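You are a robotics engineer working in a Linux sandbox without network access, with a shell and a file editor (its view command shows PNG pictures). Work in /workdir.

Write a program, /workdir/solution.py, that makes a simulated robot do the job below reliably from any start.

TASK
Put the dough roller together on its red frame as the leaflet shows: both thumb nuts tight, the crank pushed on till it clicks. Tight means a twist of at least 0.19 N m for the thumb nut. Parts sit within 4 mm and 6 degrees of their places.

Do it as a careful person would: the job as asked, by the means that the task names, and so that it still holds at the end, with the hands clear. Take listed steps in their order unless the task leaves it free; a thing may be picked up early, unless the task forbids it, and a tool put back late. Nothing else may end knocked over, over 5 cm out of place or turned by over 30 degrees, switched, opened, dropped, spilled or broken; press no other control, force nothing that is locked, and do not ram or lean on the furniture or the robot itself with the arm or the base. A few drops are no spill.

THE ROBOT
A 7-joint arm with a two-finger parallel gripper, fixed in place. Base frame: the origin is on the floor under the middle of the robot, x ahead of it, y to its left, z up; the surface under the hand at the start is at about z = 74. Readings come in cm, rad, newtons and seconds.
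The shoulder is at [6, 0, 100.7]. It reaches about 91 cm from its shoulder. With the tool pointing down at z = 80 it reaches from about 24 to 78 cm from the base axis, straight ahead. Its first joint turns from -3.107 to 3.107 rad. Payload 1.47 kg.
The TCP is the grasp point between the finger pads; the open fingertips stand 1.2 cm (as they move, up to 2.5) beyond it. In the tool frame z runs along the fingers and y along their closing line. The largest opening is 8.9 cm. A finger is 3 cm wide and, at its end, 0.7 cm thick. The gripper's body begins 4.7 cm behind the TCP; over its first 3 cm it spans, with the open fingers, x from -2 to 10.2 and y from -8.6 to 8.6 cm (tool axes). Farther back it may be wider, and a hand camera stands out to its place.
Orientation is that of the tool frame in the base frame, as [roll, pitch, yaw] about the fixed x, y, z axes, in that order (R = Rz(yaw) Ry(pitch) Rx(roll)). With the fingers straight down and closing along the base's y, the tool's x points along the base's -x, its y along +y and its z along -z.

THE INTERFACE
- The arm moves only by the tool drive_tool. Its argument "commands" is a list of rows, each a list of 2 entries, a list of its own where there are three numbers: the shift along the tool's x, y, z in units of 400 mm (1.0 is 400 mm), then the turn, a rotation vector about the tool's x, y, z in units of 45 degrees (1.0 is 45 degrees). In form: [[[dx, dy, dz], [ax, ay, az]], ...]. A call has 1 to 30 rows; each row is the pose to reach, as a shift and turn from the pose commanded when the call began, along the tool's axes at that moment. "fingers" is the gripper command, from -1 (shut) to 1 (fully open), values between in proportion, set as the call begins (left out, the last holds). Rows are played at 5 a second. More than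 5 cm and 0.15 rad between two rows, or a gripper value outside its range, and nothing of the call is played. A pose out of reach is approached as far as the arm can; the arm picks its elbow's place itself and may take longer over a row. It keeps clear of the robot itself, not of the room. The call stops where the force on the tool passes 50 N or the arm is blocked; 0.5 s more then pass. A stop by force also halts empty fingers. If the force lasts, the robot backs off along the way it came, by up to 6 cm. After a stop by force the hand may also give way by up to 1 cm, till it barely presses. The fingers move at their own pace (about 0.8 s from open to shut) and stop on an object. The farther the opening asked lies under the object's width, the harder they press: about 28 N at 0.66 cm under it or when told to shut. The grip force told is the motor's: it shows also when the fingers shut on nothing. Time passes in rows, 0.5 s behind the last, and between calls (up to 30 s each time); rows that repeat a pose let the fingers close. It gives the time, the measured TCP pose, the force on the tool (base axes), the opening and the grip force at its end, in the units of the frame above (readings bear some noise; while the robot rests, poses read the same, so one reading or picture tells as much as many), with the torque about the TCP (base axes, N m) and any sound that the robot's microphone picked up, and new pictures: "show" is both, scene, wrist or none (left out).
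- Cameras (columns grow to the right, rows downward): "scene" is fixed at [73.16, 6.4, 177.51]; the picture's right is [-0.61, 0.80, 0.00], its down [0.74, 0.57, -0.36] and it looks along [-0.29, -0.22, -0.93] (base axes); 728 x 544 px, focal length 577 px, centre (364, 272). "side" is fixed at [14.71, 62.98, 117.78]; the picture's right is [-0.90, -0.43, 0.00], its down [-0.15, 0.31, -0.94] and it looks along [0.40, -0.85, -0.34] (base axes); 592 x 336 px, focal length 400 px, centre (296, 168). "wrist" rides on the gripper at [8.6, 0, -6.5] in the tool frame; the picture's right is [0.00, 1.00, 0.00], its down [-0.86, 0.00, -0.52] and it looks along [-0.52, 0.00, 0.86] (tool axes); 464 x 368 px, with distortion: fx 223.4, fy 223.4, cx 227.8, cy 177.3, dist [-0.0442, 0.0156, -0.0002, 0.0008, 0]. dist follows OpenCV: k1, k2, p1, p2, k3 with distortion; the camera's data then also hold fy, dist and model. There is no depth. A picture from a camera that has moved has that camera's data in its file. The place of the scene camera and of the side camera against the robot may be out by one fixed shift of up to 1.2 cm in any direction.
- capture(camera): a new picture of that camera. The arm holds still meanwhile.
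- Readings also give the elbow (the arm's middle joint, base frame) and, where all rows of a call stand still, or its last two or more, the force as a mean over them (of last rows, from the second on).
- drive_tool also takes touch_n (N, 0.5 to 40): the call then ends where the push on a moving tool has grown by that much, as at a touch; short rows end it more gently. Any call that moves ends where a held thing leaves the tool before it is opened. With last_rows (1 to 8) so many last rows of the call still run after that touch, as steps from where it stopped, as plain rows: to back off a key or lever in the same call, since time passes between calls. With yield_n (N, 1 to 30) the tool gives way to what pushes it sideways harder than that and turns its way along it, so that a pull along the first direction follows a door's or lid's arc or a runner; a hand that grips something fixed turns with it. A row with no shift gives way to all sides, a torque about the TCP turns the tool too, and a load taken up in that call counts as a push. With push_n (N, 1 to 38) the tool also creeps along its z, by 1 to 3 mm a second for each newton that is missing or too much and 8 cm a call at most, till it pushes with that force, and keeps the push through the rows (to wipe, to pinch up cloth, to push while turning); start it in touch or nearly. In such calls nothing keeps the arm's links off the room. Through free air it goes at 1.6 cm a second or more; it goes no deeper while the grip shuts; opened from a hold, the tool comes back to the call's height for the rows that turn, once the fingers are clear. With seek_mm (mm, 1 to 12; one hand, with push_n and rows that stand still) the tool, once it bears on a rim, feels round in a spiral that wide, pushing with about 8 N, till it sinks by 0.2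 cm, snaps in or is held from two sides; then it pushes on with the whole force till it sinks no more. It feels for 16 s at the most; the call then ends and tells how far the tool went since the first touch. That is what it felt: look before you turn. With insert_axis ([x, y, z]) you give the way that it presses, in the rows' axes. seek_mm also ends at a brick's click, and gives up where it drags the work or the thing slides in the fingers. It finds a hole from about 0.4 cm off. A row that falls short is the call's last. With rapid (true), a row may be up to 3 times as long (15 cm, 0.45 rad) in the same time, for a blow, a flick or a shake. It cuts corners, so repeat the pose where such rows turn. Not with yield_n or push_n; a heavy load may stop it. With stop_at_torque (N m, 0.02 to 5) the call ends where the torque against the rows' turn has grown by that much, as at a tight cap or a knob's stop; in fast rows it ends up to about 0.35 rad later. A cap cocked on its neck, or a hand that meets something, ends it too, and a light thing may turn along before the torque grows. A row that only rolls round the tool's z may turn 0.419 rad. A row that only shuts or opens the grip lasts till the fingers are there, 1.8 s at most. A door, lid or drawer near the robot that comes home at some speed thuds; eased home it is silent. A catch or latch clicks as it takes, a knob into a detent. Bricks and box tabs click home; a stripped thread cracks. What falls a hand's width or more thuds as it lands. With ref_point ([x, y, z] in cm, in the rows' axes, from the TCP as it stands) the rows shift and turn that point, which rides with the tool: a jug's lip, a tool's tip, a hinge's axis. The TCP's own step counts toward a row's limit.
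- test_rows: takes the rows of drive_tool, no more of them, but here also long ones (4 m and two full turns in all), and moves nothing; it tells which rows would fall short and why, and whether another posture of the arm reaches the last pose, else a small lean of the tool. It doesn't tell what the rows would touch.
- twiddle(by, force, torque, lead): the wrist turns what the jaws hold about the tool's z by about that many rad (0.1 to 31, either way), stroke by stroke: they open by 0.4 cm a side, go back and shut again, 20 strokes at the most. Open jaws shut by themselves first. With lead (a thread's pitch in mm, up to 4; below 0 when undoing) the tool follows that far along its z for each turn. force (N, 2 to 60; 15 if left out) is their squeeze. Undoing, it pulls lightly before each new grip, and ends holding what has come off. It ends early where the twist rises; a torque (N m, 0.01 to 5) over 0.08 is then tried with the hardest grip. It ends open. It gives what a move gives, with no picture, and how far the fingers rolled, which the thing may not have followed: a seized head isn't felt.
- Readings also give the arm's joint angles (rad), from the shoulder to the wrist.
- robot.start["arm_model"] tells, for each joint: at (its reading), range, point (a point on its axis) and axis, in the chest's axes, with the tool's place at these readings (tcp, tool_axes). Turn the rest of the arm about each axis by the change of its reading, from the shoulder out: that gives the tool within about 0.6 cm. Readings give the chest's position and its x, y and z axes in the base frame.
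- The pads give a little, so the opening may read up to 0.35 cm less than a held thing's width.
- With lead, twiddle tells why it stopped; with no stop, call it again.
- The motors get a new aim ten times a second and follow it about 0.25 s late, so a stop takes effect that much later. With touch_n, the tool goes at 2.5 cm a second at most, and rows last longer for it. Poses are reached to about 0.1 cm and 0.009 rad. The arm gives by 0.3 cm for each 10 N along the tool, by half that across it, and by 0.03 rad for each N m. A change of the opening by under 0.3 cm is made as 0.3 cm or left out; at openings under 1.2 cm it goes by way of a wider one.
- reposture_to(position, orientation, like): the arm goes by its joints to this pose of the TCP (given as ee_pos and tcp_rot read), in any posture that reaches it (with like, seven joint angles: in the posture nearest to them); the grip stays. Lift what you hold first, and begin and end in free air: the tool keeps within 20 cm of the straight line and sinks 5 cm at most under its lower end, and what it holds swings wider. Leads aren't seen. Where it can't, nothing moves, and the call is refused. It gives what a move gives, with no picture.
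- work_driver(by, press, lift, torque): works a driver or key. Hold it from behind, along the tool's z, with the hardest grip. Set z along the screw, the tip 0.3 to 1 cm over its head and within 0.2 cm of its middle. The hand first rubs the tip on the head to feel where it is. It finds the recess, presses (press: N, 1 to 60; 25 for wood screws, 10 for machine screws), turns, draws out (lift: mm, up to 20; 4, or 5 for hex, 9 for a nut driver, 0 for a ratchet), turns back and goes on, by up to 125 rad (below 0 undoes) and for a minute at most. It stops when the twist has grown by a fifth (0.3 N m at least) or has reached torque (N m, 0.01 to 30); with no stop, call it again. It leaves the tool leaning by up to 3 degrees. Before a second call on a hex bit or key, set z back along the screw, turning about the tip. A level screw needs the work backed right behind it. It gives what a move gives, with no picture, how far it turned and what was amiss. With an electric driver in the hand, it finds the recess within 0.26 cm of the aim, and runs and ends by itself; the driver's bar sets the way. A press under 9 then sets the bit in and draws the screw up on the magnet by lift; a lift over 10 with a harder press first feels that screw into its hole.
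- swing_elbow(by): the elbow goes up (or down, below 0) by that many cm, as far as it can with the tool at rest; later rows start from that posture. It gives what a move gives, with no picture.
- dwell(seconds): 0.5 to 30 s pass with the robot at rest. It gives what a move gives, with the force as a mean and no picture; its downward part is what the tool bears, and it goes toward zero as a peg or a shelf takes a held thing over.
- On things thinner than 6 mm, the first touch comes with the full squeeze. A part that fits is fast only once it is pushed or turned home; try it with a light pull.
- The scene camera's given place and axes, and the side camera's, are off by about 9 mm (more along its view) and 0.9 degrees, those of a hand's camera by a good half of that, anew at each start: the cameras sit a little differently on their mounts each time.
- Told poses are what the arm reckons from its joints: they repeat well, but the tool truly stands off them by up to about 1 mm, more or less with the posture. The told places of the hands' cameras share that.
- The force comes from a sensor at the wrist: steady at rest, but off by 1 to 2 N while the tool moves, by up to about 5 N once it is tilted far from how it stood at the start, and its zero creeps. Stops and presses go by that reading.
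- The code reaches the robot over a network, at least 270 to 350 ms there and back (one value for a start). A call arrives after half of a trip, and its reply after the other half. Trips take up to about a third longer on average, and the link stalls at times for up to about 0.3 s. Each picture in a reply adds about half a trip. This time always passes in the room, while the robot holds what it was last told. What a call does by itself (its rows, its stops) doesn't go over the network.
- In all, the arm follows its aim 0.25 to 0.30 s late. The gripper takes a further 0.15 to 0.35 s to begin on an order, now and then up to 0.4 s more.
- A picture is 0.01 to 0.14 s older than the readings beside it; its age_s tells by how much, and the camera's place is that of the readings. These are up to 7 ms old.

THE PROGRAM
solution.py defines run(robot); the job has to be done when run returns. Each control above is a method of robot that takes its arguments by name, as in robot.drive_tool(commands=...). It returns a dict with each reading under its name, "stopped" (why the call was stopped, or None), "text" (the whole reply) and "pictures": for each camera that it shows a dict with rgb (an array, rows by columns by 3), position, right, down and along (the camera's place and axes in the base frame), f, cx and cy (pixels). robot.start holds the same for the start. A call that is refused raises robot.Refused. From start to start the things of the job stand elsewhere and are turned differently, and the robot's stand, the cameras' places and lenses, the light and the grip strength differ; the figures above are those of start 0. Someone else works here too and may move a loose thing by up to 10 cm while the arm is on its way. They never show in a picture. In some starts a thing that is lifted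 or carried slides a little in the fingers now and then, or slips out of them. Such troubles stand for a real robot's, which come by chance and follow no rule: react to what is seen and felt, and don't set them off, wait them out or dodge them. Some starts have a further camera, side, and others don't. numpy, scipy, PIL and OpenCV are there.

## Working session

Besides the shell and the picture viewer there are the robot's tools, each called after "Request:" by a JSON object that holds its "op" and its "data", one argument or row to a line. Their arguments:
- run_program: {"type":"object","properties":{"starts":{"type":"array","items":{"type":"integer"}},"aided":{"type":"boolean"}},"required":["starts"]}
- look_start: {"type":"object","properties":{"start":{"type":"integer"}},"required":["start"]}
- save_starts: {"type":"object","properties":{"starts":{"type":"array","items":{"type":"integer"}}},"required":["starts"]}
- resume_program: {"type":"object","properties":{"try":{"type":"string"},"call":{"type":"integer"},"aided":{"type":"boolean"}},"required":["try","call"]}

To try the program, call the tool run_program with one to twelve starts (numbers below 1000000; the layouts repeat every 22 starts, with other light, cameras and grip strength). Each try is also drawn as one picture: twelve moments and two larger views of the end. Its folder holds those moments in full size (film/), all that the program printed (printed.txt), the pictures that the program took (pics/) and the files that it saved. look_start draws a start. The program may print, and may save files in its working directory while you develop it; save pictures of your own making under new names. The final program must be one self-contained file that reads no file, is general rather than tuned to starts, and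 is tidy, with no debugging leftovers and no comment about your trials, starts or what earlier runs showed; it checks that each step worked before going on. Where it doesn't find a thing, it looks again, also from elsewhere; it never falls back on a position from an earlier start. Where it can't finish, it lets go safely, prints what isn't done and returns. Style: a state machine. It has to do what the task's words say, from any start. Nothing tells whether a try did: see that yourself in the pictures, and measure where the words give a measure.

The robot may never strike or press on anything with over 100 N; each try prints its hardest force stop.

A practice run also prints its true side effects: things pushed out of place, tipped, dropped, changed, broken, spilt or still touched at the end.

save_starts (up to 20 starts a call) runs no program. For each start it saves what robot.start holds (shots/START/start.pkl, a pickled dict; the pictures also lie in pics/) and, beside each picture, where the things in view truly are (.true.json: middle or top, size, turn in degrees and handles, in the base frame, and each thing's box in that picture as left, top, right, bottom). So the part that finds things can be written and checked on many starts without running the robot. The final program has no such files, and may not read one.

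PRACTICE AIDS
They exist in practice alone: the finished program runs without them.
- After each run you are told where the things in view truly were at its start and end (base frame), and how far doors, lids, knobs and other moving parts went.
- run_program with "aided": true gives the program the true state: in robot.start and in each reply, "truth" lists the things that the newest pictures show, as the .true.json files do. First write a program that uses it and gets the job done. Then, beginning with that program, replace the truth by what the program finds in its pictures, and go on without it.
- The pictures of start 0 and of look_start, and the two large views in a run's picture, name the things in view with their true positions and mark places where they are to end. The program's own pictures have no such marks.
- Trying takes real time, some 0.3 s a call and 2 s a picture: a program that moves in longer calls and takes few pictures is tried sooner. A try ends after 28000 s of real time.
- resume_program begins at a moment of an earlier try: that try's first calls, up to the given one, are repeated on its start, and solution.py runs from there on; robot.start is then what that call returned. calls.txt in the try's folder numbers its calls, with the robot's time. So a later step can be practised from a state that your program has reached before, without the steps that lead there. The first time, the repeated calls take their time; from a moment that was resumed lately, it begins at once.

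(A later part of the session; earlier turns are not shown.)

```bash
cd /workdir; cat src/a_geometry.py src/b_models.py
```

```text
"""Assembles the dough roller on its red frame. Lengths are in cm, angles in rad, forces in N."""
import copy
import itertools

import cv2
import numpy as np
from scipy import ndimage
from scipy.spatial.transform import Rotation

TABLE = 74.0
X, Y, Z = np.eye(3)
DEG = np.pi / 180


# ---------------------------------------------------------------- poses (4 x 4 matrices)

def pose(position=(0, 0, 0), turn=(0, 0, 0)):
    """The pose with this position and this rotation vector."""
    T = np.eye(4)
    T[:3, :3] = cv2.Rodrigues(np.array(turn, float))[0]
    T[:3, 3] = position
    return T


def flat(x, y, yaw, z=TABLE):
    return pose((x, y, z), (0, 0, yaw))


def inverse(T):
    U = np.eye(4)
    U[:3, :3] = T[:3, :3].T
    U[:3, 3] = -U[:3, :3] @ T[:3, 3]
    return U


def apply(T, points):
    return np.asarray(points, float) @ T[:3, :3].T + T[:3, 3]


def shifted(T, by):
    return pose(by) @ T


def raised(T, height):
    return shifted(T, Z * height)


def at_height(T, z):
    return raised(T, z - T[2, 3])


def turn_of(T):
    return Rotation.from_matrix(T[:3, :3]).as_rotvec()


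def yaw_of(T):
    return np.arctan2(T[1, 0], T[0, 0])


def wrap(angle, period=2 * np.pi):
    return (angle + period / 2) % period - period / 2


def norm(v):
    return np.linalg.norm(v, axis=-1)


def span(low, high, step):
    return np.arange(low, high + step / 2, step)


def apart(A, B):
    return norm(A[:3, 3] - B[:3, 3])


def between(A, B, share):
    D = inverse(A) @ B
    return A @ pose(D[:3, 3] * share, turn_of(D) * share)


# ---------------------------------------------------------------- shapes

class Shape:
    """A body of boxes and axis-parallel cylinders, with sample points on its sharp edges."""

    def __init__(self, step=0.25):
        self.step = step
        self.lo, self.hi, self.round = np.zeros((0, 3)), np.zeros((0, 3)), np.zeros(0, int)
        self.points, self.tangents = np.zeros((0, 3)), np.zeros((0, 3))
        self.limbs = []

    def solid(self, x, y, z, round_about=-1):
        span = np.sort([x, y, z])
        self.lo, self.hi = np.vstack([self.lo, span[:, 0]]), np.vstack([self.hi, span[:, 1]])
        self.round = np.append(self.round, round_about)
        return span

    def samples(self, length):
        n = max(1, round(length / self.step))
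        return (np.arange(n) + 0.5) / n

    def line(self, a, b):
        a, b = np.array(a, float), np.array(b, float)
        share = self.samples(norm(b - a))
        self.points = np.vstack([self.points, a + np.outer(share, b - a)])
        self.tangents = np.vstack([self.tangents, np.tile((b - a) / norm(b - a), (len(share), 1))])

    def arc(self, axis, centre, radius, start=0.0, end=2 * np.pi):
        u, v = np.eye(3)[(axis + 1) % 3], np.eye(3)[(axis + 2) % 3]
        angle = start + (end - start) * self.samples(max(radius, 1.5 * self.step) * (end - start))[:, None]
        self.points = np.vstack([self.points, centre + radius * (np.cos(angle) * u + np.sin(angle) * v)])
        self.tangents = np.vstack([self.tangents, np.cos(angle) * v - np.sin(angle) * u])

    def box(self, x, y, z):
        span = self.solid(x, y, z)
        for axis in range(3):
            for i, j in itertools.product((0, 1), repeat=2):
                a = np.zeros(3)
                a[(axis + 1) % 3], a[(axis + 2) % 3] = span[(axis + 1) % 3, i], span[(axis + 2) % 3, j]
                self.line(a + np.eye(3)[axis] * span[axis, 0], a + np.eye(3)[axis] * span[axis, 1])

    def rod(self, axis, centre, radius, ends, rims=(True, True)):
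        """A cylinder; `centre` holds its two other coordinates in x, y, z order."""
        span = [(c - radius, c + radius) for c in centre]
        span.insert(axis, ends)
        self.solid(*span, round_about=axis)
        a, b = (np.insert(np.array(centre, float), axis, end) for end in ends)
        for end, rim in zip((a, b), rims):
            if rim:
                self.arc(axis, end, radius)
        self.limbs.append((a + np.outer(self.samples(norm(b - a)), b - a), np.eye(3)[axis], radius))

    def finish(self):
        """Drops the edge samples that lie where two solids join smoothly."""
        u = np.cross(self.tangents, np.eye(3)[np.argmin(abs(self.tangents), axis=1)])
        v = np.cross(self.tangents, u)
        filled = sum((self.distance(self.points + 0.02 * (i * u + j * v)) < 0).astype(int)
                     for i in (-1, 1) for j in (-1, 1))
        keep = (filled < 4) & ((filled != 2) | (abs(self.tangents).max(axis=1) < 1 - 1e-9))
        self.points, self.tangents = self.points[keep], self.tangents[keep]
        return self

    def distance(self, points):
        """Signed distance of points to the body."""
        half = (self.hi - self.lo) / 2
        d = points[:, None] - (self.hi + self.lo) / 2
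        q = abs(d) - half
        for k in np.flatnonzero(self.round >= 0):
            i, j = (self.round[k] + 1) % 3, (self.round[k] + 2) % 3
            q[:, k, i], q[:, k, j] = np.hypot(d[:, k, i], d[:, k, j]) - half[k, i], -1e3
        return (norm(np.maximum(q, 0)) + np.minimum(q.max(axis=2), 0)).min(axis=1)

    def lowest(self, T):
        """The height of the body's lowest point at this pose."""
        reach = abs(T[2, :3]) * (self.hi - self.lo) / 2
        for k in np.flatnonzero(self.round >= 0):
            across = np.arange(3) != self.round[k]
            reach[k, across] = norm(reach[k, across]) / 2
        return (apply(T, (self.hi + self.lo) / 2)[:, 2] - reach.sum(axis=1)).min()

    def middle(self, T):
        return apply(T, (self.lo.min(axis=0) + self.hi.max(axis=0)) / 2)

    def hides(self, points, eye, grow=-0.03):
        """Whether the body, grown by `grow`, stands between the eye and each point."""
        ray = eye - points
        ray = np.where(abs(ray) < 1e-9, 1e-9, ray)[:, None]
        a, b = (self.lo - grow - points[:, None]) / ray, (self.hi + grow - points[:, None]) / ray
        near, far = np.maximum(np.minimum(a, b).max(axis=2), 0), np.minimum(np.maximum(a, b).min(axis=2), 1)
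        for k in np.flatnonzero((self.round >= 0) & (near < far).any(axis=0)):
            across = np.arange(3) != self.round[k]
            radius = (self.hi[k] - self.lo[k])[across][0] / 2 + grow
            o, r = (points - (self.hi[k] + self.lo[k]) / 2)[:, across], ray[:, 0, across]
            mid = -(o * r).sum(axis=1) / (r * r).sum(axis=1)
            half = np.sqrt(np.maximum(radius ** 2 - norm(o + mid[:, None] * r) ** 2, 0)) / norm(r)
            near[:, k], far[:, k] = np.maximum(near[:, k], mid - half), np.minimum(far[:, k], mid + half)
        return (near < far).any(axis=1)

    def outline(self, eye):
        """All edge samples for an eye at this place, the cylinders' limbs included."""
        points, tangents = [self.points], [self.tangents]
        for centres, axis, radius in self.limbs:
            to_eye = eye - centres[0]
            to_eye -= axis * (to_eye @ axis)
            cos = min(radius / max(norm(to_eye), 1e-6), 1.0)
            u = to_eye / max(norm(to_eye), 1e-6)
            for side in (-1, 1):
                points.append(centres + radius * (cos * u + side * np.sqrt(1 - cos ** 2) * np.cross(axis, u)))
                tangents.append(np.tile(axis, (len(centres), 1)))
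        return np.vstack(points), np.vstack(tangents)

    def seen_from(self, eye):
        points, tangents = self.outline(eye)
        keep = ~self.hides(points, eye)
        return points[keep], tangents[keep]
# ---------------------------------------------------------------- the things of the job
# The frame's x runs from its label to its back and its y along the rollers, toward the gears.

BASE_TOP, FORK_Y, FORK_FLOOR, POST_TOP, STUD_X, STUD_TOP = 0.65, 6.6, 5.2, 12.9, 1.98, 14.6
PEG_X, PEG_Y, PEG_FOOT, PEG_HEAD = 4.4, 3.5, 7.38, 8.1
LOWER_AXLE, UPPER_AXLE, AXLE_END, AXLE_SAG = 7.0, 10.5, 9.9, 0.07
HUB_LENGTH, CRANK_ARM = 1.85, 4.45
NUT_TORQUE, NUT_LEAD = 0.3, 1.25  # N m, mm
LEAFLET_WIDTH, LEAFLET_LENGTH, LEAFLET_SLOPE = 42.0, 30.0, 62 * DEG


def frame_shape():
    s = Shape(0.5)
    s.box((-7.2, 7.2), (-8, 8), (0, BASE_TOP))
    for v in (-1, 1):
        y = (v * (FORK_Y - 0.58), v * (FORK_Y + 0.58))
        s.box((-1.2, 1.2), (v * 8, v * 10.2), (0, 0.22))
        s.box((-1.26, 1.26), y, (BASE_TOP, FORK_FLOOR))
        for u in (-1, 1):
            s.box((u * 1.26, u * 2.69), y, (BASE_TOP, POST_TOP))
            radius, top = (0.37, POST_TOP + 0.7) if u == v else (0.4, STUD_TOP - 0.1)
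            s.rod(2, (u * STUD_X, v * FORK_Y), radius, (POST_TOP, top), (False, True))
            s.rod(2, (u * PEG_X, v * PEG_Y), 0.68, (BASE_TOP, PEG_FOOT))
            s.rod(2, (u * PEG_X, v * PEG_Y), 0.34, (PEG_HEAD - 0.1, PEG_HEAD + 0.1), (False, True))
    return s.finish()


def block_shape(height, saddle_below, saddle_above):
    """An H-shaped block whose grooves ride on a fork's posts, with half-round saddles for the axles."""
    s, r = Shape(0.15), 0.53
    s.solid((-r, r), (-0.95, 0.95), (r * saddle_below, height - r * saddle_above))
    for u in (-1, 1):
        s.solid((u * r, u * 1.2), (-0.95, 0.95), (0, height))
        for v in (-1, 1):
            s.solid((u * 1.1, u * 1.6), (v * 0.645, v * 0.95), (0, height))
            for x, y in ((1.2, 0.645), (1.6, 0.645), (1.6, 0.95)):
                s.line((u * x, v * y, 0), (u * x, v * y, height))
        for z, saddle, start in ((0, saddle_below, -np.pi / 2), (height, saddle_above, np.pi / 2)):
            half = [(r * saddle, 0.95), (1.6, 0.95), (1.6, 0.645), (1.2, 0.645)]
            corners = [(u * x, y, z) for x, y in half] + [(u * x, -y, z) for x, y in half[::-1]]
            for a, b in zip(corners, corners[1:] + corners[:int(saddle)]):
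                s.line(a, b)
            if saddle:
                s.arc(1, (0, u * 0.95, z), r, start, start + np.pi)
    return s


def slab_shape(width, length, holes, bore):
    s = Shape(0.3)
    s.solid((-width / 2, width / 2), (-length / 2, length / 2), (0, 1))
    corners = [(u * width / 2, v * length / 2, 1) for u, v in ((1, 1), (-1, 1), (-1, -1), (1, -1))]
    for a, b in zip(corners, corners[1:] + corners[:1]):
        s.line(a, b)
    s.step = 0.12
    for x, y in holes:
        s.arc(2, (x, y, 1), bore)
    return s


def board_shape():
    """A slab with the edges of its underside too, since it is also stood on its end."""
    s = slab_shape(5, 10.4, [(0, -PEG_Y), (0, PEG_Y)], 0.42)
    for u, v in itertools.product((-1, 1), repeat=2):
        s.step = 0.15
        s.line((u * 2.5, v * 5.2, 0), (u * 2.5, v * 5.2, 1))
        s.step = 0.4
        s.line((u * 2.5, v * 5.2, 0), (-v * 2.5, u * 5.2, 0))
    for v in (-1, 1):
        s.arc(2, (0, v * PEG_Y, 0), 0.42)
    return s


def roller_shape(axle_end):
    s = Shape(0.3)
    s.rod(1, (0, 0), 1.6, (-5.4, 5.4))
    s.rod(1, (0, 0), 0.49, (-axle_end, -5.4), (True, False))
    s.rod(1, (0, 0), 0.49, (5.4, 7.9), (False, False))
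    s.rod(1, (0, 0), 1.78, (7.9, 8.8))
    return s


def nut_shape():
    s = Shape(0.15)
    s.rod(2, (0, 0), 1.3, (0.42, 1.5))
    s.arc(2, (0, 0, 1.5), 0.42)
    s.arc(2, (0, 0, 0), 0.42)
    s.rod(2, (0, 0), 0.8, (0, 0.42), (True, False))
    return s


def crank_shape():
    """The hub's back is at the origin, its bore opens along y and the arm runs along x."""
    s = Shape(0.15)
    s.rod(1, (0, 0), 0.9, (0, HUB_LENGTH))
    s.arc(1, (0, HUB_LENGTH, 0), 0.5)
    s.solid((0, CRANK_ARM + 0.6), (0, 0.48), (-0.55, 0.55))
    for y, z in itertools.product((0, 0.48), (-0.55, 0.55)):
        s.line((0.8, y, z), (CRANK_ARM, y, z))
    s.rod(1, (CRANK_ARM, 0), 0.85, (-3.22, -0.15), (True, False))
    return s


def box_shape(x, y, z, step=1.0):
    s = Shape(step)
    s.box(x, y, z)
    return s


def leaflet_shape():
    """The sheet alone; its x runs up the slope from the middle of its lower edge."""
    s, w = Shape(1.0), LEAFLET_WIDTH / 2
    s.solid((0, LEAFLET_LENGTH), (-w, w), (-0.4, 0))
    corners = [(0, -w, 0), (0, w, 0), (LEAFLET_LENGTH, w, 0), (LEAFLET_LENGTH, -w, 0)]
    for a, b in zip(corners, corners[1:] + corners[:1]):
        s.line(a, b)
    return s


def ramp(value, low, high):
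    return np.clip((value - low) / (high - low), 0, 1)


def tint(name, rgb):
    """How well colours, given against the table's own grey, suit a tint: from 0 to 1."""
    r, g, b = rgb[..., 0], rgb[..., 1], rgb[..., 2]
    level = (r + g + b) / 3 + 0.03
    if name == "red":
        return ramp((r - np.maximum(g, b)) / level, 0.25, 0.6) * ramp((r - g) / (abs(r - b) + 0.01), 0.55, 0.8)
    if name == "yellow":
        return ramp((g - b) / level, 0.2, 0.5) * ramp((r - g) / level, -0.05, 0.05)
    if name == "blue":
        return ramp((b - r) / level, 0.2, 0.6)
    grey = ramp((rgb.max(axis=-1) - rgb.min(axis=-1)) / (level + 0.2), 0.3, 0.17)
    if name == "black":
        return grey * ramp(level, 0.85, 0.55)
    if name == "white":
        return grey * ramp(level, 0.6, 1.3)
    if name == "steel":
        return grey * ramp(level, 0.5, 0.8)
    return grey * ramp(level, 0.25, 0.45)


class Kind:
    """A kind of part: its shape, the patch that shows its tint, and the ways in which it can lie.

    It looks the same when turned by `period` about its z, and a plain view of it rates about `clarity`.
    `slants` are the turns by which it may lean steeply on something.
    """

    def __init__(self, name, shape, tint_name, patch, period, clarity, lyings, slants=()):
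        self.name, self.shape, self.tint, self.period, self.clarity = name, shape, tint_name, period, clarity
        self.patch = np.array(list(itertools.product(*(np.linspace(a, b, n) for a, b, n in patch))))
        self.anchor = np.r_[self.patch.mean(axis=0)[:2], shape.middle(np.eye(4))[2]]
        self.size = norm(shape.hi.max(axis=0) - shape.lo.min(axis=0))
        self.lyings, self.slants = lyings, [pose(turn=turn * DEG) for turn in slants]

    def lying_of(self, T):
        """The way of lying that is nearest to a pose."""
        return min(self.lyings, key=lambda lying: norm(abs(lying.pose[2, :3]) - abs(T[2, :3]))
                   + abs(lying.pose[2, 2] - T[2, 2]) + 0.01 * abs(lying.pose[2, 1] - T[2, 1])
                   + 0.01 * abs(TABLE + lying.pose[2, 3] - T[2, 3]))

    def is_tilted(self, T):
        return norm(abs(self.lying_of(T).pose[2, :3]) - abs(T[2, :3])) > 0.04


class Lying:
    """A part's pose over a point of the table, the height of its plainest edges and the quarter turns to right it.

    `clarity` is below 1 where this way of lying shows edges that are hard to see.
    """

    def __init__(self, position, turn, level, flips=0, edgewise=False, clarity=1.0):
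        self.pose, self.level = pose(position, np.multiply(turn, DEG)), level
        self.flips, self.edgewise, self.clarity = flips, edgewise, clarity


def block_kind(name, tint_name, height, below, above, clarity):
    patch = ((-0.9, 0.9, 5), (-0.6, 0.6, 3), (height - 0.6, height - 0.1, 2))
    lyings = [Lying((0, 0, 0), (0, 0, 0), height), Lying((0, height / 2, 0.95), (90, 0, 0), 1.9, 1),
              Lying((-height / 2, 0, 1.6), (0, 90, 0), 3.2, 1)]
    if below != above:
        lyings.append(Lying((0, 0, height), (180, 0, 0), height, 2))
    return Kind(name, block_shape(height, below, above), tint_name, patch, np.pi, clarity, lyings)


def roller_kind(name, tint_name, axle_end):
    patch = ((-1.2, 1.2, 7), (8.25, 8.45, 2), (0.3, 1.0, 2))
    lyings = [Lying((0, 0, z), (0, 0, 0), z) for z in (2.4, 1.65)]
    return Kind(name, roller_shape(axle_end), tint_name, patch, 2 * np.pi, 0.38, lyings, np.outer(span(-75, 75, 10), X))


SLAB_SLANTS = np.vstack([np.outer(span(22, 82, 12), axis) for axis in (X, Y)])
FRAME = Kind("frame", frame_shape(), "red", ((-5, 6.5, 12), (-7.3, 7.3, 14), (0.65, 0.65, 1)), np.pi, 0.5,
             [Lying((0, 0, 0), (0, 0, 0), 0.65)])
BRASS = block_kind("brass bearing block", "yellow", 1.8, False, True, 0.32)
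SPACER = block_kind("spacer block", "white", 3.5, True, True, 0.28)
TOP_BLOCK = block_kind("top block", "black", 2.4, True, False, 0.38)
LONG_ROLLER = roller_kind("long-axled roller", "blue", AXLE_END)
SHORT_ROLLER = roller_kind("short-axled roller", "yellow", AXLE_END - 2)
BOARD = Kind("feed board", board_shape(), "white", ((-1.9, 1.9, 4), (-4.6, 4.6, 9), (0.7, 0.7, 1)), np.pi, 0.65,
             [Lying((0, 0, 0), (0, 0, 0), 1.0, 1), Lying((-0.5, 0, 2.5), (0, 90, 0), 5.0, 1, True),
              *(Lying((0, v / 2, 5.2), (v * 90, 0, 0), 10.4, 0, True) for v in (1, -1))], SLAB_SLANTS)
PLATE = Kind("top plate", slab_shape(5.4, 15.6, itertools.product((-STUD_X, STUD_X), (-FORK_Y, FORK_Y)), 0.45),
             "steel", ((-2, 2, 4), (-5.5, 5.5, 9), (1, 1, 1)), np.pi, 0.65, [Lying((0, 0, 0), (0, 0, 0), 1.0)],
             SLAB_SLANTS)
NUT = Kind("thumb nut", nut_shape(), "black", ((-0.7, 0.7, 4), (-0.7, 0.7, 4), (1.2, 1.2, 1)), 0.0, 0.62,
           [Lying((0, 0, 0), (0, 0, 0), 1.5), Lying((0, 0.96, 1.3), (90, 0, 0), 1.3, 1, clarity=0.85),
            Lying((0, 0, 1.5), (180, 0, 0), 1.08, 2, clarity=0.8)])
CRANK = Kind("crank", crank_shape(), "black", ((CRANK_ARM - 0.4, CRANK_ARM + 0.4, 3), (-2.8, -0.5, 7), (0, 0, 1)),
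             2 * np.pi, 0.4, [Lying((0, 0, 0.9), (0, turn, 0), 0.9) for turn in (0, 180)],
             np.outer(span(20, 340, 20), Y))
LEAFLET = leaflet_shape()
ROLLER_REST = box_shape((-6.3, 6.3), (-5, 5), (0, 1.0))
FENCES = [box_shape((-40, 60), (-70, -56.5), (0, 80), 1e3), box_shape((-20, 25), (41, 90), (0, 4), 1e3),
          box_shape((18, 60), (48, 90), (0, 30), 1e3)]
LABEL = np.array([(-6.0, y, 0.65) for y in np.linspace(-3.8, 3.8, 15)])


# ---------------------------------------------------------------- the hand and the arm

FULL_OPENING = 8.9
WRIST_BACK, WRIST_OFFSET, UPPER_ARM, FOREARM = 24.7, 7.6, 29.77, 35.12
POINTING_DOWN = pose(turn=(0, np.pi, 0))
HAND_SHAPES = {}


def tip_length(opening):
    """How far the fingertips stand beyond the TCP."""
    return np.sqrt(5.5 ** 2 - (opening / 2 - 0.9) ** 2) - 2.99


def hand_shape(opening):
    opening = round(float(opening), 1)
    if opening not in HAND_SHAPES:
        s, tip, pad = Shape(0.8), tip_length(opening), opening / 2
        widest = min(pad + 5.1, 7.05 + (pad - 2.2) * 0.72)
        for v in (-1, 1):
            s.box((-1.6, 1.6), (v * pad, v * (pad + 0.7)), (tip - 4, tip))
            s.box((-1.3, 1.3), (v * pad, v * (pad + 1.15)), (tip - 3.5, tip - 0.25))
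            s.box((-1.2, 1.2), (v * pad, v * (pad + 1.5)), (tip - 3.5, tip - 0.65))
            s.box((-1.6, 1.6), (v * (pad + 0.2), v * (pad + 2.2)), (tip - 6.5, tip - 3.5))
            s.box((-1.2, 1.2), (v * (pad + 2.2), v * (pad + 3.2)), (tip - 8, tip - 4.2))
            s.box((-0.9, 0.9), (v * (pad + 3.2), v * widest), (tip - 10, tip - 5.2))
        s.step = 1.2
        s.box((-2.3, 2.3), (-5.2, 5.2), (-7, -4.7))
        s.box((-3.0, 3.0), (-5.2, 5.2), (-11, -7))
        s.box((-3.9, 3.9), (-5.5, 5.5), (-20, -11))
        s.box((-5.7, -3), (-1.9, 1.9), (-12.6, -7.9))
        s.box((3, 7), (-0.6, 0.6), (-13, -7.4))
        s.fingers = copy.copy(s)
        s.box((7, 10.4), (-1.6, 1.6), (-9.2, -5))
        HAND_SHAPES[opening] = s
    return HAND_SHAPES[opening]


CAMERA_PLACE, CAMERA_LOOK = np.array([8.6, 0, -6.5]), np.array([-0.517, 0, 0.856])
```

```bash
cd /workdir; cat src/c_vision.py src/d_motion.py
```

```text
# ---------------------------------------------------------------- seeing

def grain(image, light):
    """Edge strength from 0 to 1 times the edge normal's doubled angle, as complex numbers."""
    gx, gy = (cv2.Sobel(image, cv2.CV_32F, dx, 1 - dx, scale=0.125) / light[..., None] for dx in (1, 0))
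    xx, yy, xy = (gx * gx).mean(axis=2), (gy * gy).mean(axis=2), (gx * gy).mean(axis=2)
    return (xx - yy + 2j * xy) / (cv2.dilate(xx + yy, np.ones((3, 3))) + 0.022 ** 2)


def sample(image, pixels, method=cv2.INTER_LINEAR):
    pixels = np.asarray(pixels, np.float32)
    grid = pixels if pixels.ndim == 3 else pixels[None]
    values = cv2.remap(image, grid[..., 0], grid[..., 1], method, borderMode=cv2.BORDER_REPLICATE)
    return values if pixels.ndim == 3 else values[0]


class Picture:
    """One picture with its camera's data and the robot's own parts that may hide things in it."""

    def __init__(self, camera, data, mounts, tool, own_parts):
        self.camera, self.mounts, self.tool, self.own_parts = camera, mounts, tool, own_parts
        self.told = pose(data["position"])
        self.told[:3, :3] = Rotation.from_matrix(np.array([data[k] for k in ("right", "down", "along")]).T).as_matrix()
        self.f = np.array([data["f"], data.get("fy", data["f"])])
        self.centre = np.array([data["cx"], data["cy"]])
        self.dist = np.array(data.get("dist", np.zeros(5)), float)
        rgb = np.asarray(data["rgb"])
        self.size = np.array(rgb.shape[1::-1])
        few = rgb[::4, ::4].reshape(-1, 3) + 1.0
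        few = few[few[:, 1] > np.percentile(few[:, 1], 30)]
        hue = few / few[:, 1:2]
        off = norm(hue - np.median(hue, axis=0))
        white = np.median(hue[off <= np.median(off)], axis=0)
        self.rgb = cv2.GaussianBlur((rgb / white).astype(np.float32), (0, 0), 0.6)
        small = cv2.resize(self.rgb.mean(axis=2), None, fx=0.25, fy=0.25, interpolation=cv2.INTER_AREA)
        table = cv2.medianBlur(np.clip(small, 0, 255).astype(np.uint8), 31 if camera == "wrist" else 21)
        self.light = cv2.GaussianBlur(cv2.resize(table.astype(np.float32), tuple(self.size)), (0, 0), 6) + 3
        self.plain = self.rgb / self.light[..., None]
        self.edges = grain(self.rgb, self.light).astype(np.complex64).view(np.float32).reshape(*rgb.shape[:2], 2)
        self.soft_edges = cv2.GaussianBlur(self.edges, (0, 0), 1.2)
        self.unclaimed = np.ones(rgb.shape[:2], np.float32)

    @property
    def pose(self):
        return self.told @ self.mounts[self.camera]

    def pixels(self, points):
        """Pixels of points that are given in the camera's frame."""
        depth = np.maximum(points[..., 2], 0.5)
        x, y = np.clip(points[..., 0] / depth, -2, 2), np.clip(points[..., 1] / depth, -2, 2)
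        k1, k2, p1, p2, k3 = self.dist
        rr = x * x + y * y
        radial = 1 + rr * (k1 + rr * (k2 + rr * k3))
        return np.stack([x * radial + 2 * p1 * x * y + p2 * (rr + 2 * x * x),
                         y * radial + 2 * p2 * x * y + p1 * (rr + 2 * y * y)], axis=-1) * self.f + self.centre

    def project(self, points):
        return self.pixels(apply(inverse(self.pose), points))

    def holds(self, pixels, border=4):
        return ((pixels > border) & (pixels < self.size - 1 - border)).all(axis=-1)

    def hidden(self, points, bodies):
        """Which of the points (base frame) lie behind these bodies or behind the robot."""
        out = np.zeros(len(points), bool)
        for shape, T in list(bodies) + self.own_parts:
            back = inverse(T)
            out |= shape.hides(apply(back, points), apply(back, self.pose[:3, 3]), 0.0)
        return out

    def uncovered(self, bodies, ground=TABLE):
        """A mask of the pixels that show neither the robot nor what these bodies have above a height."""
        mask = np.ones(self.size[::-1], np.uint8)
        ticks = np.array(list(itertools.product(np.linspace(0, 1, 4), repeat=3)))
        for shape, T in list(bodies) + self.own_parts:
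            for lo, hi in zip(shape.lo, shape.hi):
                points = apply(T, lo + ticks * (hi - lo))
                if points[:, 2].max() < ground + 0.45:
                    continue
                points = apply(inverse(self.pose), np.maximum(points, (-np.inf, -np.inf, ground)))
                points = points[points[:, 2] > 1]
                if len(points) > 2:
                    cv2.fillConvexPoly(mask, cv2.convexHull(self.pixels(points).round().astype(np.int32)), 0)
        return cv2.erode(mask, np.ones((5, 5)), borderValue=0).astype(np.float32)

    def edge_samples(self, shape, T, bodies):
        """The visible edge samples of a body: their places on it, their pixels and the edges' normals."""
        M = inverse(self.pose) @ T
        points, tangents = shape.seen_from(inverse(M)[:3, 3])
        seen = apply(M, points)
        pixels = self.pixels(seen)
        along = (self.pixels(apply(M, points + 0.01 * tangents)) - pixels) / 0.01
        keep = self.holds(pixels) & (seen[:, 2] > 2) & (norm(along) * seen[:, 2] > 0.25 * self.f[0])
        share = len(points)
        keep[keep] = ~self.hidden(apply(T, points[keep]), bodies)
        along = along[keep] / norm(along[keep])[:, None]
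        return points[keep], pixels[keep], along[:, ::-1] * (-1, 1), keep.sum() / max(share, 1)

    def without(self, bodies):
        """A copy of the picture in which the edges that belong to these bodies count for nothing."""
        other, mask = copy.copy(self), self.unclaimed.copy()
        for shape, T in bodies:
            columns, rows = self.edge_samples(shape, T, [])[1].round().astype(int).T
            mask[rows, columns] = 0
        other.unclaimed = cv2.erode(mask, cv2.getStructuringElement(cv2.MORPH_ELLIPSE, (7, 7)))
        other.edges, other.soft_edges = (edges * other.unclaimed[..., None] for edges in (self.edges, self.soft_edges))
        return other

    def nearest_edges(self, pixels, normals, reach):
        """Offsets along the normals to the best edge within reach, and those edges' contrasts."""
        steps = np.arange(-reach - 1, reach + 1.01, 0.5)
        line = pixels[:, None] + steps[:, None] * normals[:, None]
        beside = (normals[:, ::-1] * (1, -1))[:, None]
        profile = sum(sample(self.rgb, line + k * beside, cv2.INTER_CUBIC) for k in (-1, 0, 1)) / 3
        slope = norm(profile[:, 2:] - profile[:, :-2]) / sample(self.light, pixels)[:, None]
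        left, mid, right = slope[:, :-2], slope[:, 1:-1], slope[:, 2:]
        merit = np.where((mid > left) & (mid >= right), mid * np.exp(-0.5 * (steps[2:-2] / reach) ** 2), 0)
        rows, best = np.arange(len(pixels)), merit.argmax(axis=1)
        left, mid, right = left[rows, best], mid[rows, best], right[rows, best]
        offset = steps[2:-2][best] + 0.25 * (left - right) / np.minimum(left - 2 * mid + right, -1e-6)
        return offset, mid * (merit[rows, best] > 0)

    def support(self, shape, T, bodies):
        """How well the picture's edges bear out a body at this pose, and the share of it in view."""
        _, pixels, normals, share = self.edge_samples(shape, T, bodies)
        if len(pixels) < 8:
            return 0.0, 0.0
        doubled = np.c_[normals[:, 0] ** 2 - normals[:, 1] ** 2, 2 * normals[:, 0] * normals[:, 1]]
        return float((sample(self.edges, pixels) * doubled).sum(axis=1).mean()), share

    def supports(self, shape, T, guesses, bodies):
        """A quick and lenient support for each of many poses near T."""
        points, _, normals, _ = self.edge_samples(shape, T, bodies)
        if len(points) < 8:
            return np.zeros(len(guesses))
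        some = slice(None, None, len(points) // 100 + 1)
        doubled = np.c_[normals[:, 0] ** 2 - normals[:, 1] ** 2, 2 * normals[:, 0] * normals[:, 1]][some]
        scores = []
        for M in np.array_split(inverse(self.pose) @ guesses, len(guesses) // 4000 + 1):
            pixels = self.pixels(points[some] @ M[:, :3, :3].transpose(0, 2, 1) + M[:, None, :3, 3])
            scores.append((sample(self.soft_edges, pixels) * doubled).sum(axis=2).mean(axis=1))
        return np.concatenate(scores)

    def tint_at(self, name, points, bodies):
        """The mean match of a tint at the visible ones of these points; None if they are out of sight."""
        pixels = self.project(points)
        pixels = pixels[self.holds(pixels, 1) & ~self.hidden(points, bodies)]
        return float(tint(name, sample(self.plain, pixels)).mean()) if len(pixels) > 2 else None

    def sharpness(self, point):
        """Pixels per cm at a point."""
        return self.f[0] / norm(self.pose[:3, 3] - point)


def fit(sightings, spread, reaches):
    """Finds the small changes x that lay the shapes' edges on the pictures' edges.

    A sighting is (picture, shape, place, bodies): place(x) is the shape's pose as that picture's camera
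    has it, and the bodies may hide it. `spread` tells how large each entry of x is likely to be.
    """
    spread = np.array(spread, float)
    x = np.zeros(len(spread))
    nudges = np.vstack([0 * spread, 1e-4 * np.eye(len(x))])
    for reach in reaches:
        misses, slopes, trust = [], [], []
        for picture, shape, place, bodies in sightings:
            points, pixels, normals, _ = picture.edge_samples(shape, place(x), bodies)
            if len(points) < 6:
                continue
            offset, contrast = picture.nearest_edges(pixels, normals, reach)
            back = inverse(picture.pose)
            moved = np.array([((picture.pixels(apply(back @ place(x + d), points)) - pixels) * normals).sum(axis=1)
                              for d in nudges])
            misses.append(moved[0] - offset)
            slopes.append((moved[1:] - moved[0]).T / 1e-4)
            trust.append(ramp(contrast, 0.02, 0.1))
        if not misses:
            break
        miss, J, trust = np.concatenate(misses), np.vstack(slopes), np.concatenate(trust)
        step = np.zeros(len(x))
        for scale in (1, 0.6, 0.4, 0.33, 0.33):
            weight = trust / (1 + ((miss + J @ step) / (scale * reach)) ** 2) ** 2 / max(1, reach / 1.5) ** 2
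            step = -np.linalg.solve(J.T @ (J * weight[:, None]) + np.diag(spread ** -2.0),
                                    J.T @ (weight * miss) + x / spread ** 2)
        x = x + step
    return x


def slid(T, x):
    """The pose T moved over the table by x[0], x[1] and turned about the vertical by x[2]."""
    return pose(T[:3, 3] + (x[0], x[1], 0), (0, 0, x[2])) @ pose(-T[:3, 3]) @ T


def settle_on_table(kind, T, pictures, bodies):
    sightings = [(p, kind.shape, lambda x: slid(T, x), bodies) for p in pictures]
    return slid(T, fit(sightings, (1, 1, 0.3 if kind.period or abs(T[2, 2]) < 0.9 else 1e-6), (3, 2, 1.5, 1.5)))


def rate(kind, T, pictures, bodies):
    """How sure the pictures make it that a part of this kind is at T: 1 for a part in plain view."""
    total = weights = 0.0
    lying = kind.lying_of(T)
    tint_name = "shaded" if lying.edgewise else kind.tint
    for picture in pictures:
        edges, share = picture.support(kind.shape, T, bodies)
        colour = picture.tint_at(tint_name, apply(T, kind.patch), bodies) if share > 0.2 else None
        if colour is not None:
            weight = share ** 2 * picture.sharpness(T[:3, 3]) ** 2
            total, weights = total + weight * edges * (0.25 + 0.75 * colour), weights + weight
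    return total / (weights + 2.0) / kind.clarity / lying.clarity


def changes_over(spans):
    """All changes of a pose that combine these values for the three shifts and the three turns, also as matrices."""
    changes = np.array(list(itertools.product(*spans)), float)
    moves = np.tile(np.eye(4), (len(changes), 1, 1))
    moves[:, :3, :3], moves[:, :3, 3] = Rotation.from_rotvec(changes[:, 3:]).as_matrix(), changes[:, :3]
    return changes, moves


def track(kind, T, pivot, spans, spread, pictures, bodies):
    """Finds a part that was thought to be at T and may have shifted along and turned about the pivot's axes."""
    changes, moves = changes_over(spans)
    guesses = pivot @ moves @ inverse(pivot) @ T
    score = sum(picture.supports(kind.shape, T, guesses, bodies) for picture in pictures)
    starts = [0 * changes[0]]
    for _ in range(4):
        starts.append(changes[score.argmax()])
        score[norm((changes - starts[-1]) * (1, 1, 1, 2, 2, 2)) < 0.3] = -1
    found = []
    for start in starts:
        def place(x):
            return pivot @ pose((start + x)[:3], (start + x)[3:]) @ inverse(pivot) @ T
        U = place(fit([(picture, kind.shape, place, bodies) for picture in pictures], spread, (4, 3, 2, 2)))
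        found.append((U, rate(kind, U, pictures, bodies)))
    return max(found, key=lambda f: f[1] * (1 - 0.08 * min(apart(f[0], T), 1.5)))


class Overhead:
    """Pictures redrawn as seen from straight above, on a grid over a stretch of the table or of a higher ground."""

    def __init__(self, pictures, bodies, middle, half, cell, ground=TABLE):
        self.pictures, self.cell, self.ground = pictures, cell, ground
        self.masks = [p.uncovered(bodies, ground) for p in pictures]
        self.grid = np.stack(np.meshgrid(*(m + np.arange(-h, h, cell) for m, h in zip(middle, half))), axis=-1)

    def layer(self, z, tint_name):
        """The edges and the tint that the pictures agree on at one height."""
        points = np.dstack([self.grid, np.full(self.grid.shape[:2], z)]).astype(np.float32)
        edges = colour = total = 0
        for picture, mask in zip(self.pictures, self.masks):
            pixels, eye = picture.project(points), picture.pose[:3, 3]
            reach = norm(points - eye)
            weight = sample(mask, pixels) * np.minimum(picture.f[0] / reach, 12) ** 2 * ((eye[2] - z) / reach) ** 2
            if weight.any():
                edges = edges + weight * sample(picture.unclaimed, pixels) \
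                    * grain(sample(picture.rgb, pixels), sample(picture.light, pixels))
                colour = colour + weight * tint(tint_name, sample(picture.plain, pixels))
                total = total + weight
        total = total + np.full(self.grid.shape[:2], 2.0)
        return edges / total, colour / total

    def blob(self, tint_name):
        """The place where the pictures agree best on a tint, at whatever height, and how well."""
        window = (round(1.5 / self.cell),) * 2
        colour = np.max([cv2.blur(self.layer(self.ground + z, tint_name)[1].astype(np.float32), window)
                         for z in span(1, 16, 2.5)], axis=0)
        return self.grid[np.unravel_index(colour.argmax(), colour.shape)], colour.max()

    def stamp(self, points, values, radius):
        size = int(radius / self.cell) + 3
        kernel = np.zeros((2 * size + 1,) * 2, np.float32)
        spot = points[:, :2] / self.cell + size
        for corner in itertools.product((0, 1), repeat=2):
            cell = np.floor(spot).astype(int) + corner
            np.add.at(kernel, (cell[:, 1], cell[:, 0]), values * (1 - abs(spot - cell)).prod(axis=1) / len(points))
        return kernel

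    def candidates(self, kind, lying, count):
        """The likeliest poses of a kind of part that lies in the given way."""
        period = kind.period if abs(lying.pose[2, 2]) > 0.9 else 2 * np.pi
        z, lying = lying.level, lying.pose
        points, tangents = kind.shape.seen_from(apply(inverse(lying), (0, 0, 1e3)))
        points, tangents = apply(lying, points), tangents @ lying[:3, :3].T
        keep = (abs(points[:, 2] - z) < 0.6) & (abs(tangents[:, 2]) < 0.6)
        points, doubled = points[keep], -np.exp(2j * np.arctan2(tangents[keep, 1], tangents[keep, 0]))
        patch = apply(lying, kind.patch)
        radius = norm(np.vstack([points, patch])[:, :2]).max()
        edges, colour = self.layer(self.ground + z, kind.tint)
        layers = [np.ascontiguousarray(a, np.float32) for a in (edges.real, edges.imag, colour)]
        best, best_yaw = np.full(self.grid.shape[:2], -1.0), np.zeros(self.grid.shape[:2])
        for yaw in np.linspace(0, period, max(1, int(period / max(2 * self.cell / radius, 0.05))), endpoint=False):
            turn, turned = flat(0, 0, yaw), doubled * np.exp(2j * yaw)
            kernels = (self.stamp(apply(turn, points), turned.real, radius),
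                       self.stamp(apply(turn, points), turned.imag, radius), self.stamp(apply(turn, patch), 1, radius))
            a, b, c = (cv2.filter2D(layer, -1, k, borderType=cv2.BORDER_CONSTANT) for layer, k in zip(layers, kernels))
            score = (a + b) * (0.15 + c)
            best_yaw[score > best] = yaw
            best = np.maximum(best, score)
        found = []
        while len(found) < count and best.max() > 0.06:
            peak = np.unravel_index(best.argmax(), best.shape)
            found.append(flat(*self.grid[peak], best_yaw[peak], self.ground) @ lying)
            best[norm(self.grid - self.grid[peak]) < max(1.5, 0.5 * radius)] = -1
        return found
# ---------------------------------------------------------------- moving

class Setback(Exception):
    """A step did not go as it should."""

    weight = 1


class Deadlock(Setback):
    """A whole search has shown no way to go on."""

    weight = 4


class Lost(Setback):
    """The held part has left the fingers."""


def tool_pose(position, yaw, lean=(0, 0)):
    """The tool pointing down, with its camera's side away from `yaw`, then leaned so that it points along `lean`."""
    return pose(position, (lean[1], -lean[0], 0)) @ pose(turn=(0, 0, yaw)) @ POINTING_DOWN


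def gap(shape, T, other, U, within):
    """The distance between two bodies, or `within` if it is larger."""
    least = within
    radius = norm(other.hi.max(axis=0) - other.lo.min(axis=0)) / 2
    if shape.distance(other.middle(inverse(T) @ U)[None])[0] > radius + within:
        return within
    for a, b, M in ((shape, other, inverse(U) @ T), (other, shape, inverse(T) @ U)):
        points = apply(M, a.outline(Z * 1e3)[0] if a.limbs else a.points)
        points = points[((points > b.lo.min(axis=0) - within) & (points < b.hi.max(axis=0) + within)).all(axis=1)]
        if len(points):
            least = min(least, b.distance(points).min())
    return least


class Arm:
    """The robot's arm: its readings, its reach and its moves."""

    def __init__(self, robot):
        self.robot = robot
        start = robot.start
        self.shoulder = np.array(start["chest position"]) + start["arm_model"]["point"][1]
        self.mounts = {name: np.eye(4) for name in ("scene", "side", "wrist")}
        self.holding = None
        self.read(start)
        self.aim = self.at.copy()

    def read(self, reply):
        self.reply = reply
        self.at = pose(reply["ee_pos"], Rotation.from_euler("xyz", reply["tcp_rot"]).as_rotvec())
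        self.opening = reply["opening"]
        self.force = np.array(reply.get("mean force", reply["contact_force"]))

    def picture(self, camera="wrist", reply=None):
        """The camera's picture from a reply that holds one, or else a new one."""
        reply = reply or self.reply
        if camera not in reply.get("pictures", {}):
            reply = self.robot.capture(camera=camera)
        hand = hand_shape(self.opening)
        own = [(hand.fingers, self.at)] if camera == "wrist" else [(hand, self.at)] + self.links()
        return Picture(camera, reply["pictures"][camera], self.mounts, self.at, own)

    def wrist(self, T):
        back = apply(T, -WRIST_BACK * Z)
        inward = self.shoulder - back
        inward -= T[:3, 2] * (inward @ T[:3, 2])
        return back + WRIST_OFFSET * inward / norm(inward)

    def slack(self, T):
        """By how much the arm could stretch beyond this pose."""
        return UPPER_ARM + FOREARM - norm(self.wrist(T) - self.shoulder)

    def spine(self, T):
        """Points along the wrist and the forearm, with the elbow up."""
        wrist = self.wrist(T)
        length = min(norm(wrist - self.shoulder), UPPER_ARM + FOREARM)
        out = (wrist - self.shoulder) / norm(wrist - self.shoulder)
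        up = (Z - out * out[2]) / norm(Z - out * out[2])
        along = (UPPER_ARM ** 2 - FOREARM ** 2 + length ** 2) / (2 * length)
        elbow = self.shoulder + along * out + np.sqrt(max(UPPER_ARM ** 2 - along ** 2, 0)) * up
        return np.vstack([apply(T, np.outer((-21, -25), Z)), np.linspace(wrist, elbow, 8)])

    def links(self):
        """Boxes round the arm's links as they stand."""
        elbow = np.array(self.reply["elbow"])
        points = np.vstack([self.spine(self.at)[:2], np.linspace(self.wrist(self.at), elbow, 5),
                            np.linspace(elbow, self.shoulder, 4), self.shoulder - np.outer((10, 20), Z)])
        boxes = Shape()
        for point in points:
            boxes.solid(*(point[:, None] + (-7.5, 7.5)))
        return [(boxes, np.eye(4))]

    def polar(self, T):
        """Bearing, radius, height, twist and lean: straight lines in these keep the wrist joints in range."""
        offset = T[:3, 3] - self.shoulder
        bearing = np.arctan2(offset[1], offset[0])
        axis = T[:3, 2]
        lean = axis[:2] / max(norm(axis[:2]), 1e-9) * np.arccos(np.clip(-axis[2], -1, 1))
        yaw = yaw_of(inverse(pose(turn=(lean[1], -lean[0], 0))) @ T @ POINTING_DOWN)
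        lean = apply(pose(turn=(0, 0, -bearing)), (*lean, 0))[:2]
        return np.array([bearing, norm(offset[:2]), T[2, 3], (yaw - bearing) % (2 * np.pi), *lean])

    def posture(self):
        """The polar form of the present aim, with the twist that the last joint really has."""
        q = self.polar(self.aim)
        q[3] += 2 * np.pi * round((np.pi - self.reply["joint angles"][6] - q[3]) / (2 * np.pi))
        return q

    def unpolar(self, q):
        return pose((*self.shoulder[:2], 0), (0, 0, q[0])) @ tool_pose((q[1], 0, q[2]), q[3], q[4:])

    def bend(self, T):
        """About how far the wrist is bent forward; near zero its joints have to swing widely."""
        _, radius, _, _, outward, _ = self.polar(T)
        return (1.1 * radius - 20) * DEG - 1.45 * outward

    def reaches(self, T, slack=0.8):
        """Whether the arm stretches so far and its last joint, which a sideways lean also turns, stays in range."""
        (_, radius, _, twist, _, sideways), bend = self.polar(T), self.bend(T)
        swing = np.clip(1.15 * np.arctan2(np.sin(sideways) * np.cos(bend), max(np.sin(bend), 0.02)), -1.9, 1.9)
        return radius > (19 if bend > 12 * DEG else 26) and self.slack(T) > slack \
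            and max(abs(twist - np.pi), abs(twist - np.pi + swing)) < 165 * DEG

    def pulled_in(self, T, slack=1.0):
        for _ in range(6):
            short = slack - self.slack(T)
            if short < 0.05:
                break
            T = self.unpolar(self.polar(T) - (0, short, 0, 0, 0, 0))
        return T

    def drive(self, path, opening=None, **options):
        """Plays one call of poses; tells whether it ran to its end."""
        steps = [inverse(self.aim) @ T for T in path]
        rows = [[(D[:3, 3] / 40).tolist(), (turn_of(D) / (np.pi / 4)).tolist()] for D in steps]
        if opening is not None:
            options["fingers"] = float(np.clip(2 * opening / FULL_OPENING - 1, -1, 1))
        before = self.aim
        self.read(self.robot.drive_tool(commands=rows, **options))
        whole = not self.reply["stopped"] and not any(key.startswith("out of reach") for key in self.reply)
        self.aim = path[-1]
        if not whole:
            line = [between(A, B, k) for A, B in zip([before] + path, path) for k in np.linspace(0, 1, 21)]
            self.aim = min(line, key=lambda T: apart(T, self.at) + 10 * norm(turn_of(inverse(T) @ self.at)))
        if apart(self.aim, self.at) > 0.7 or norm(turn_of(inverse(self.aim) @ self.at)) > 0.05:
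            self.aim, whole = self.at, False
        if "the measured one" in self.reply["text"]:
            self.aim = self.at
        if self.holding and (self.opening < 0.55 * self.holding or "left the tool" in (self.reply["stopped"] or "")):
            raise Lost("the part has left the fingers")
        return whole

    def follow(self, path, opening=None, show=None, **options):
        """Plays a path of any length; the picture is taken at its end."""
        calls = -(-len(path) // 30)
        for k, rows in enumerate(np.array_split(np.arange(len(path)), calls)):
            if show and k == calls - 1:
                options["show"] = show
            if not self.drive([path[i] for i in rows], opening, **options):
                return False
        return True

    def straighten(self, T):
        """Goes to a pose by the joints, into the posture with the elbow up."""
        bearing, _, _, twist, _, _ = self.polar(T)
        like = [float(bearing), 0.2, 0.0, 1.7, 0.0, 1.25, float(np.pi - twist)]
        orientation = Rotation.from_matrix(T[:3, :3]).as_euler("xyz").tolist()
        self.read(self.robot.reposture_to(position=T[:3, 3].tolist(), orientation=orientation, like=like))
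        self.aim = T if apart(T, self.at) < 0.5 else self.at

    def line(self, goal, step=2.0, start=None):
        start = self.aim if start is None else start
        count = max(apart(start, goal) / step, norm(turn_of(inverse(start) @ goal)) / min(0.14, step / 8), 1)
        count = int(np.ceil(count - 1e-6))
        return [between(start, goal, (k + 1) / count) for k in range(count)]

    def trim(self, goal, tries=2, **options):
        """Takes out what the measured pose still lacks; for use in free air."""
        for _ in range(tries):
            if apart(goal, self.at) < 0.035 and norm(turn_of(inverse(goal) @ self.at)) < 0.003:
                break
            self.aim = self.at
            self.follow(self.line(goal, 1.0), **options)

    def grip(self, opening, rows=4):
        self.drive([self.aim] * rows, opening)
```

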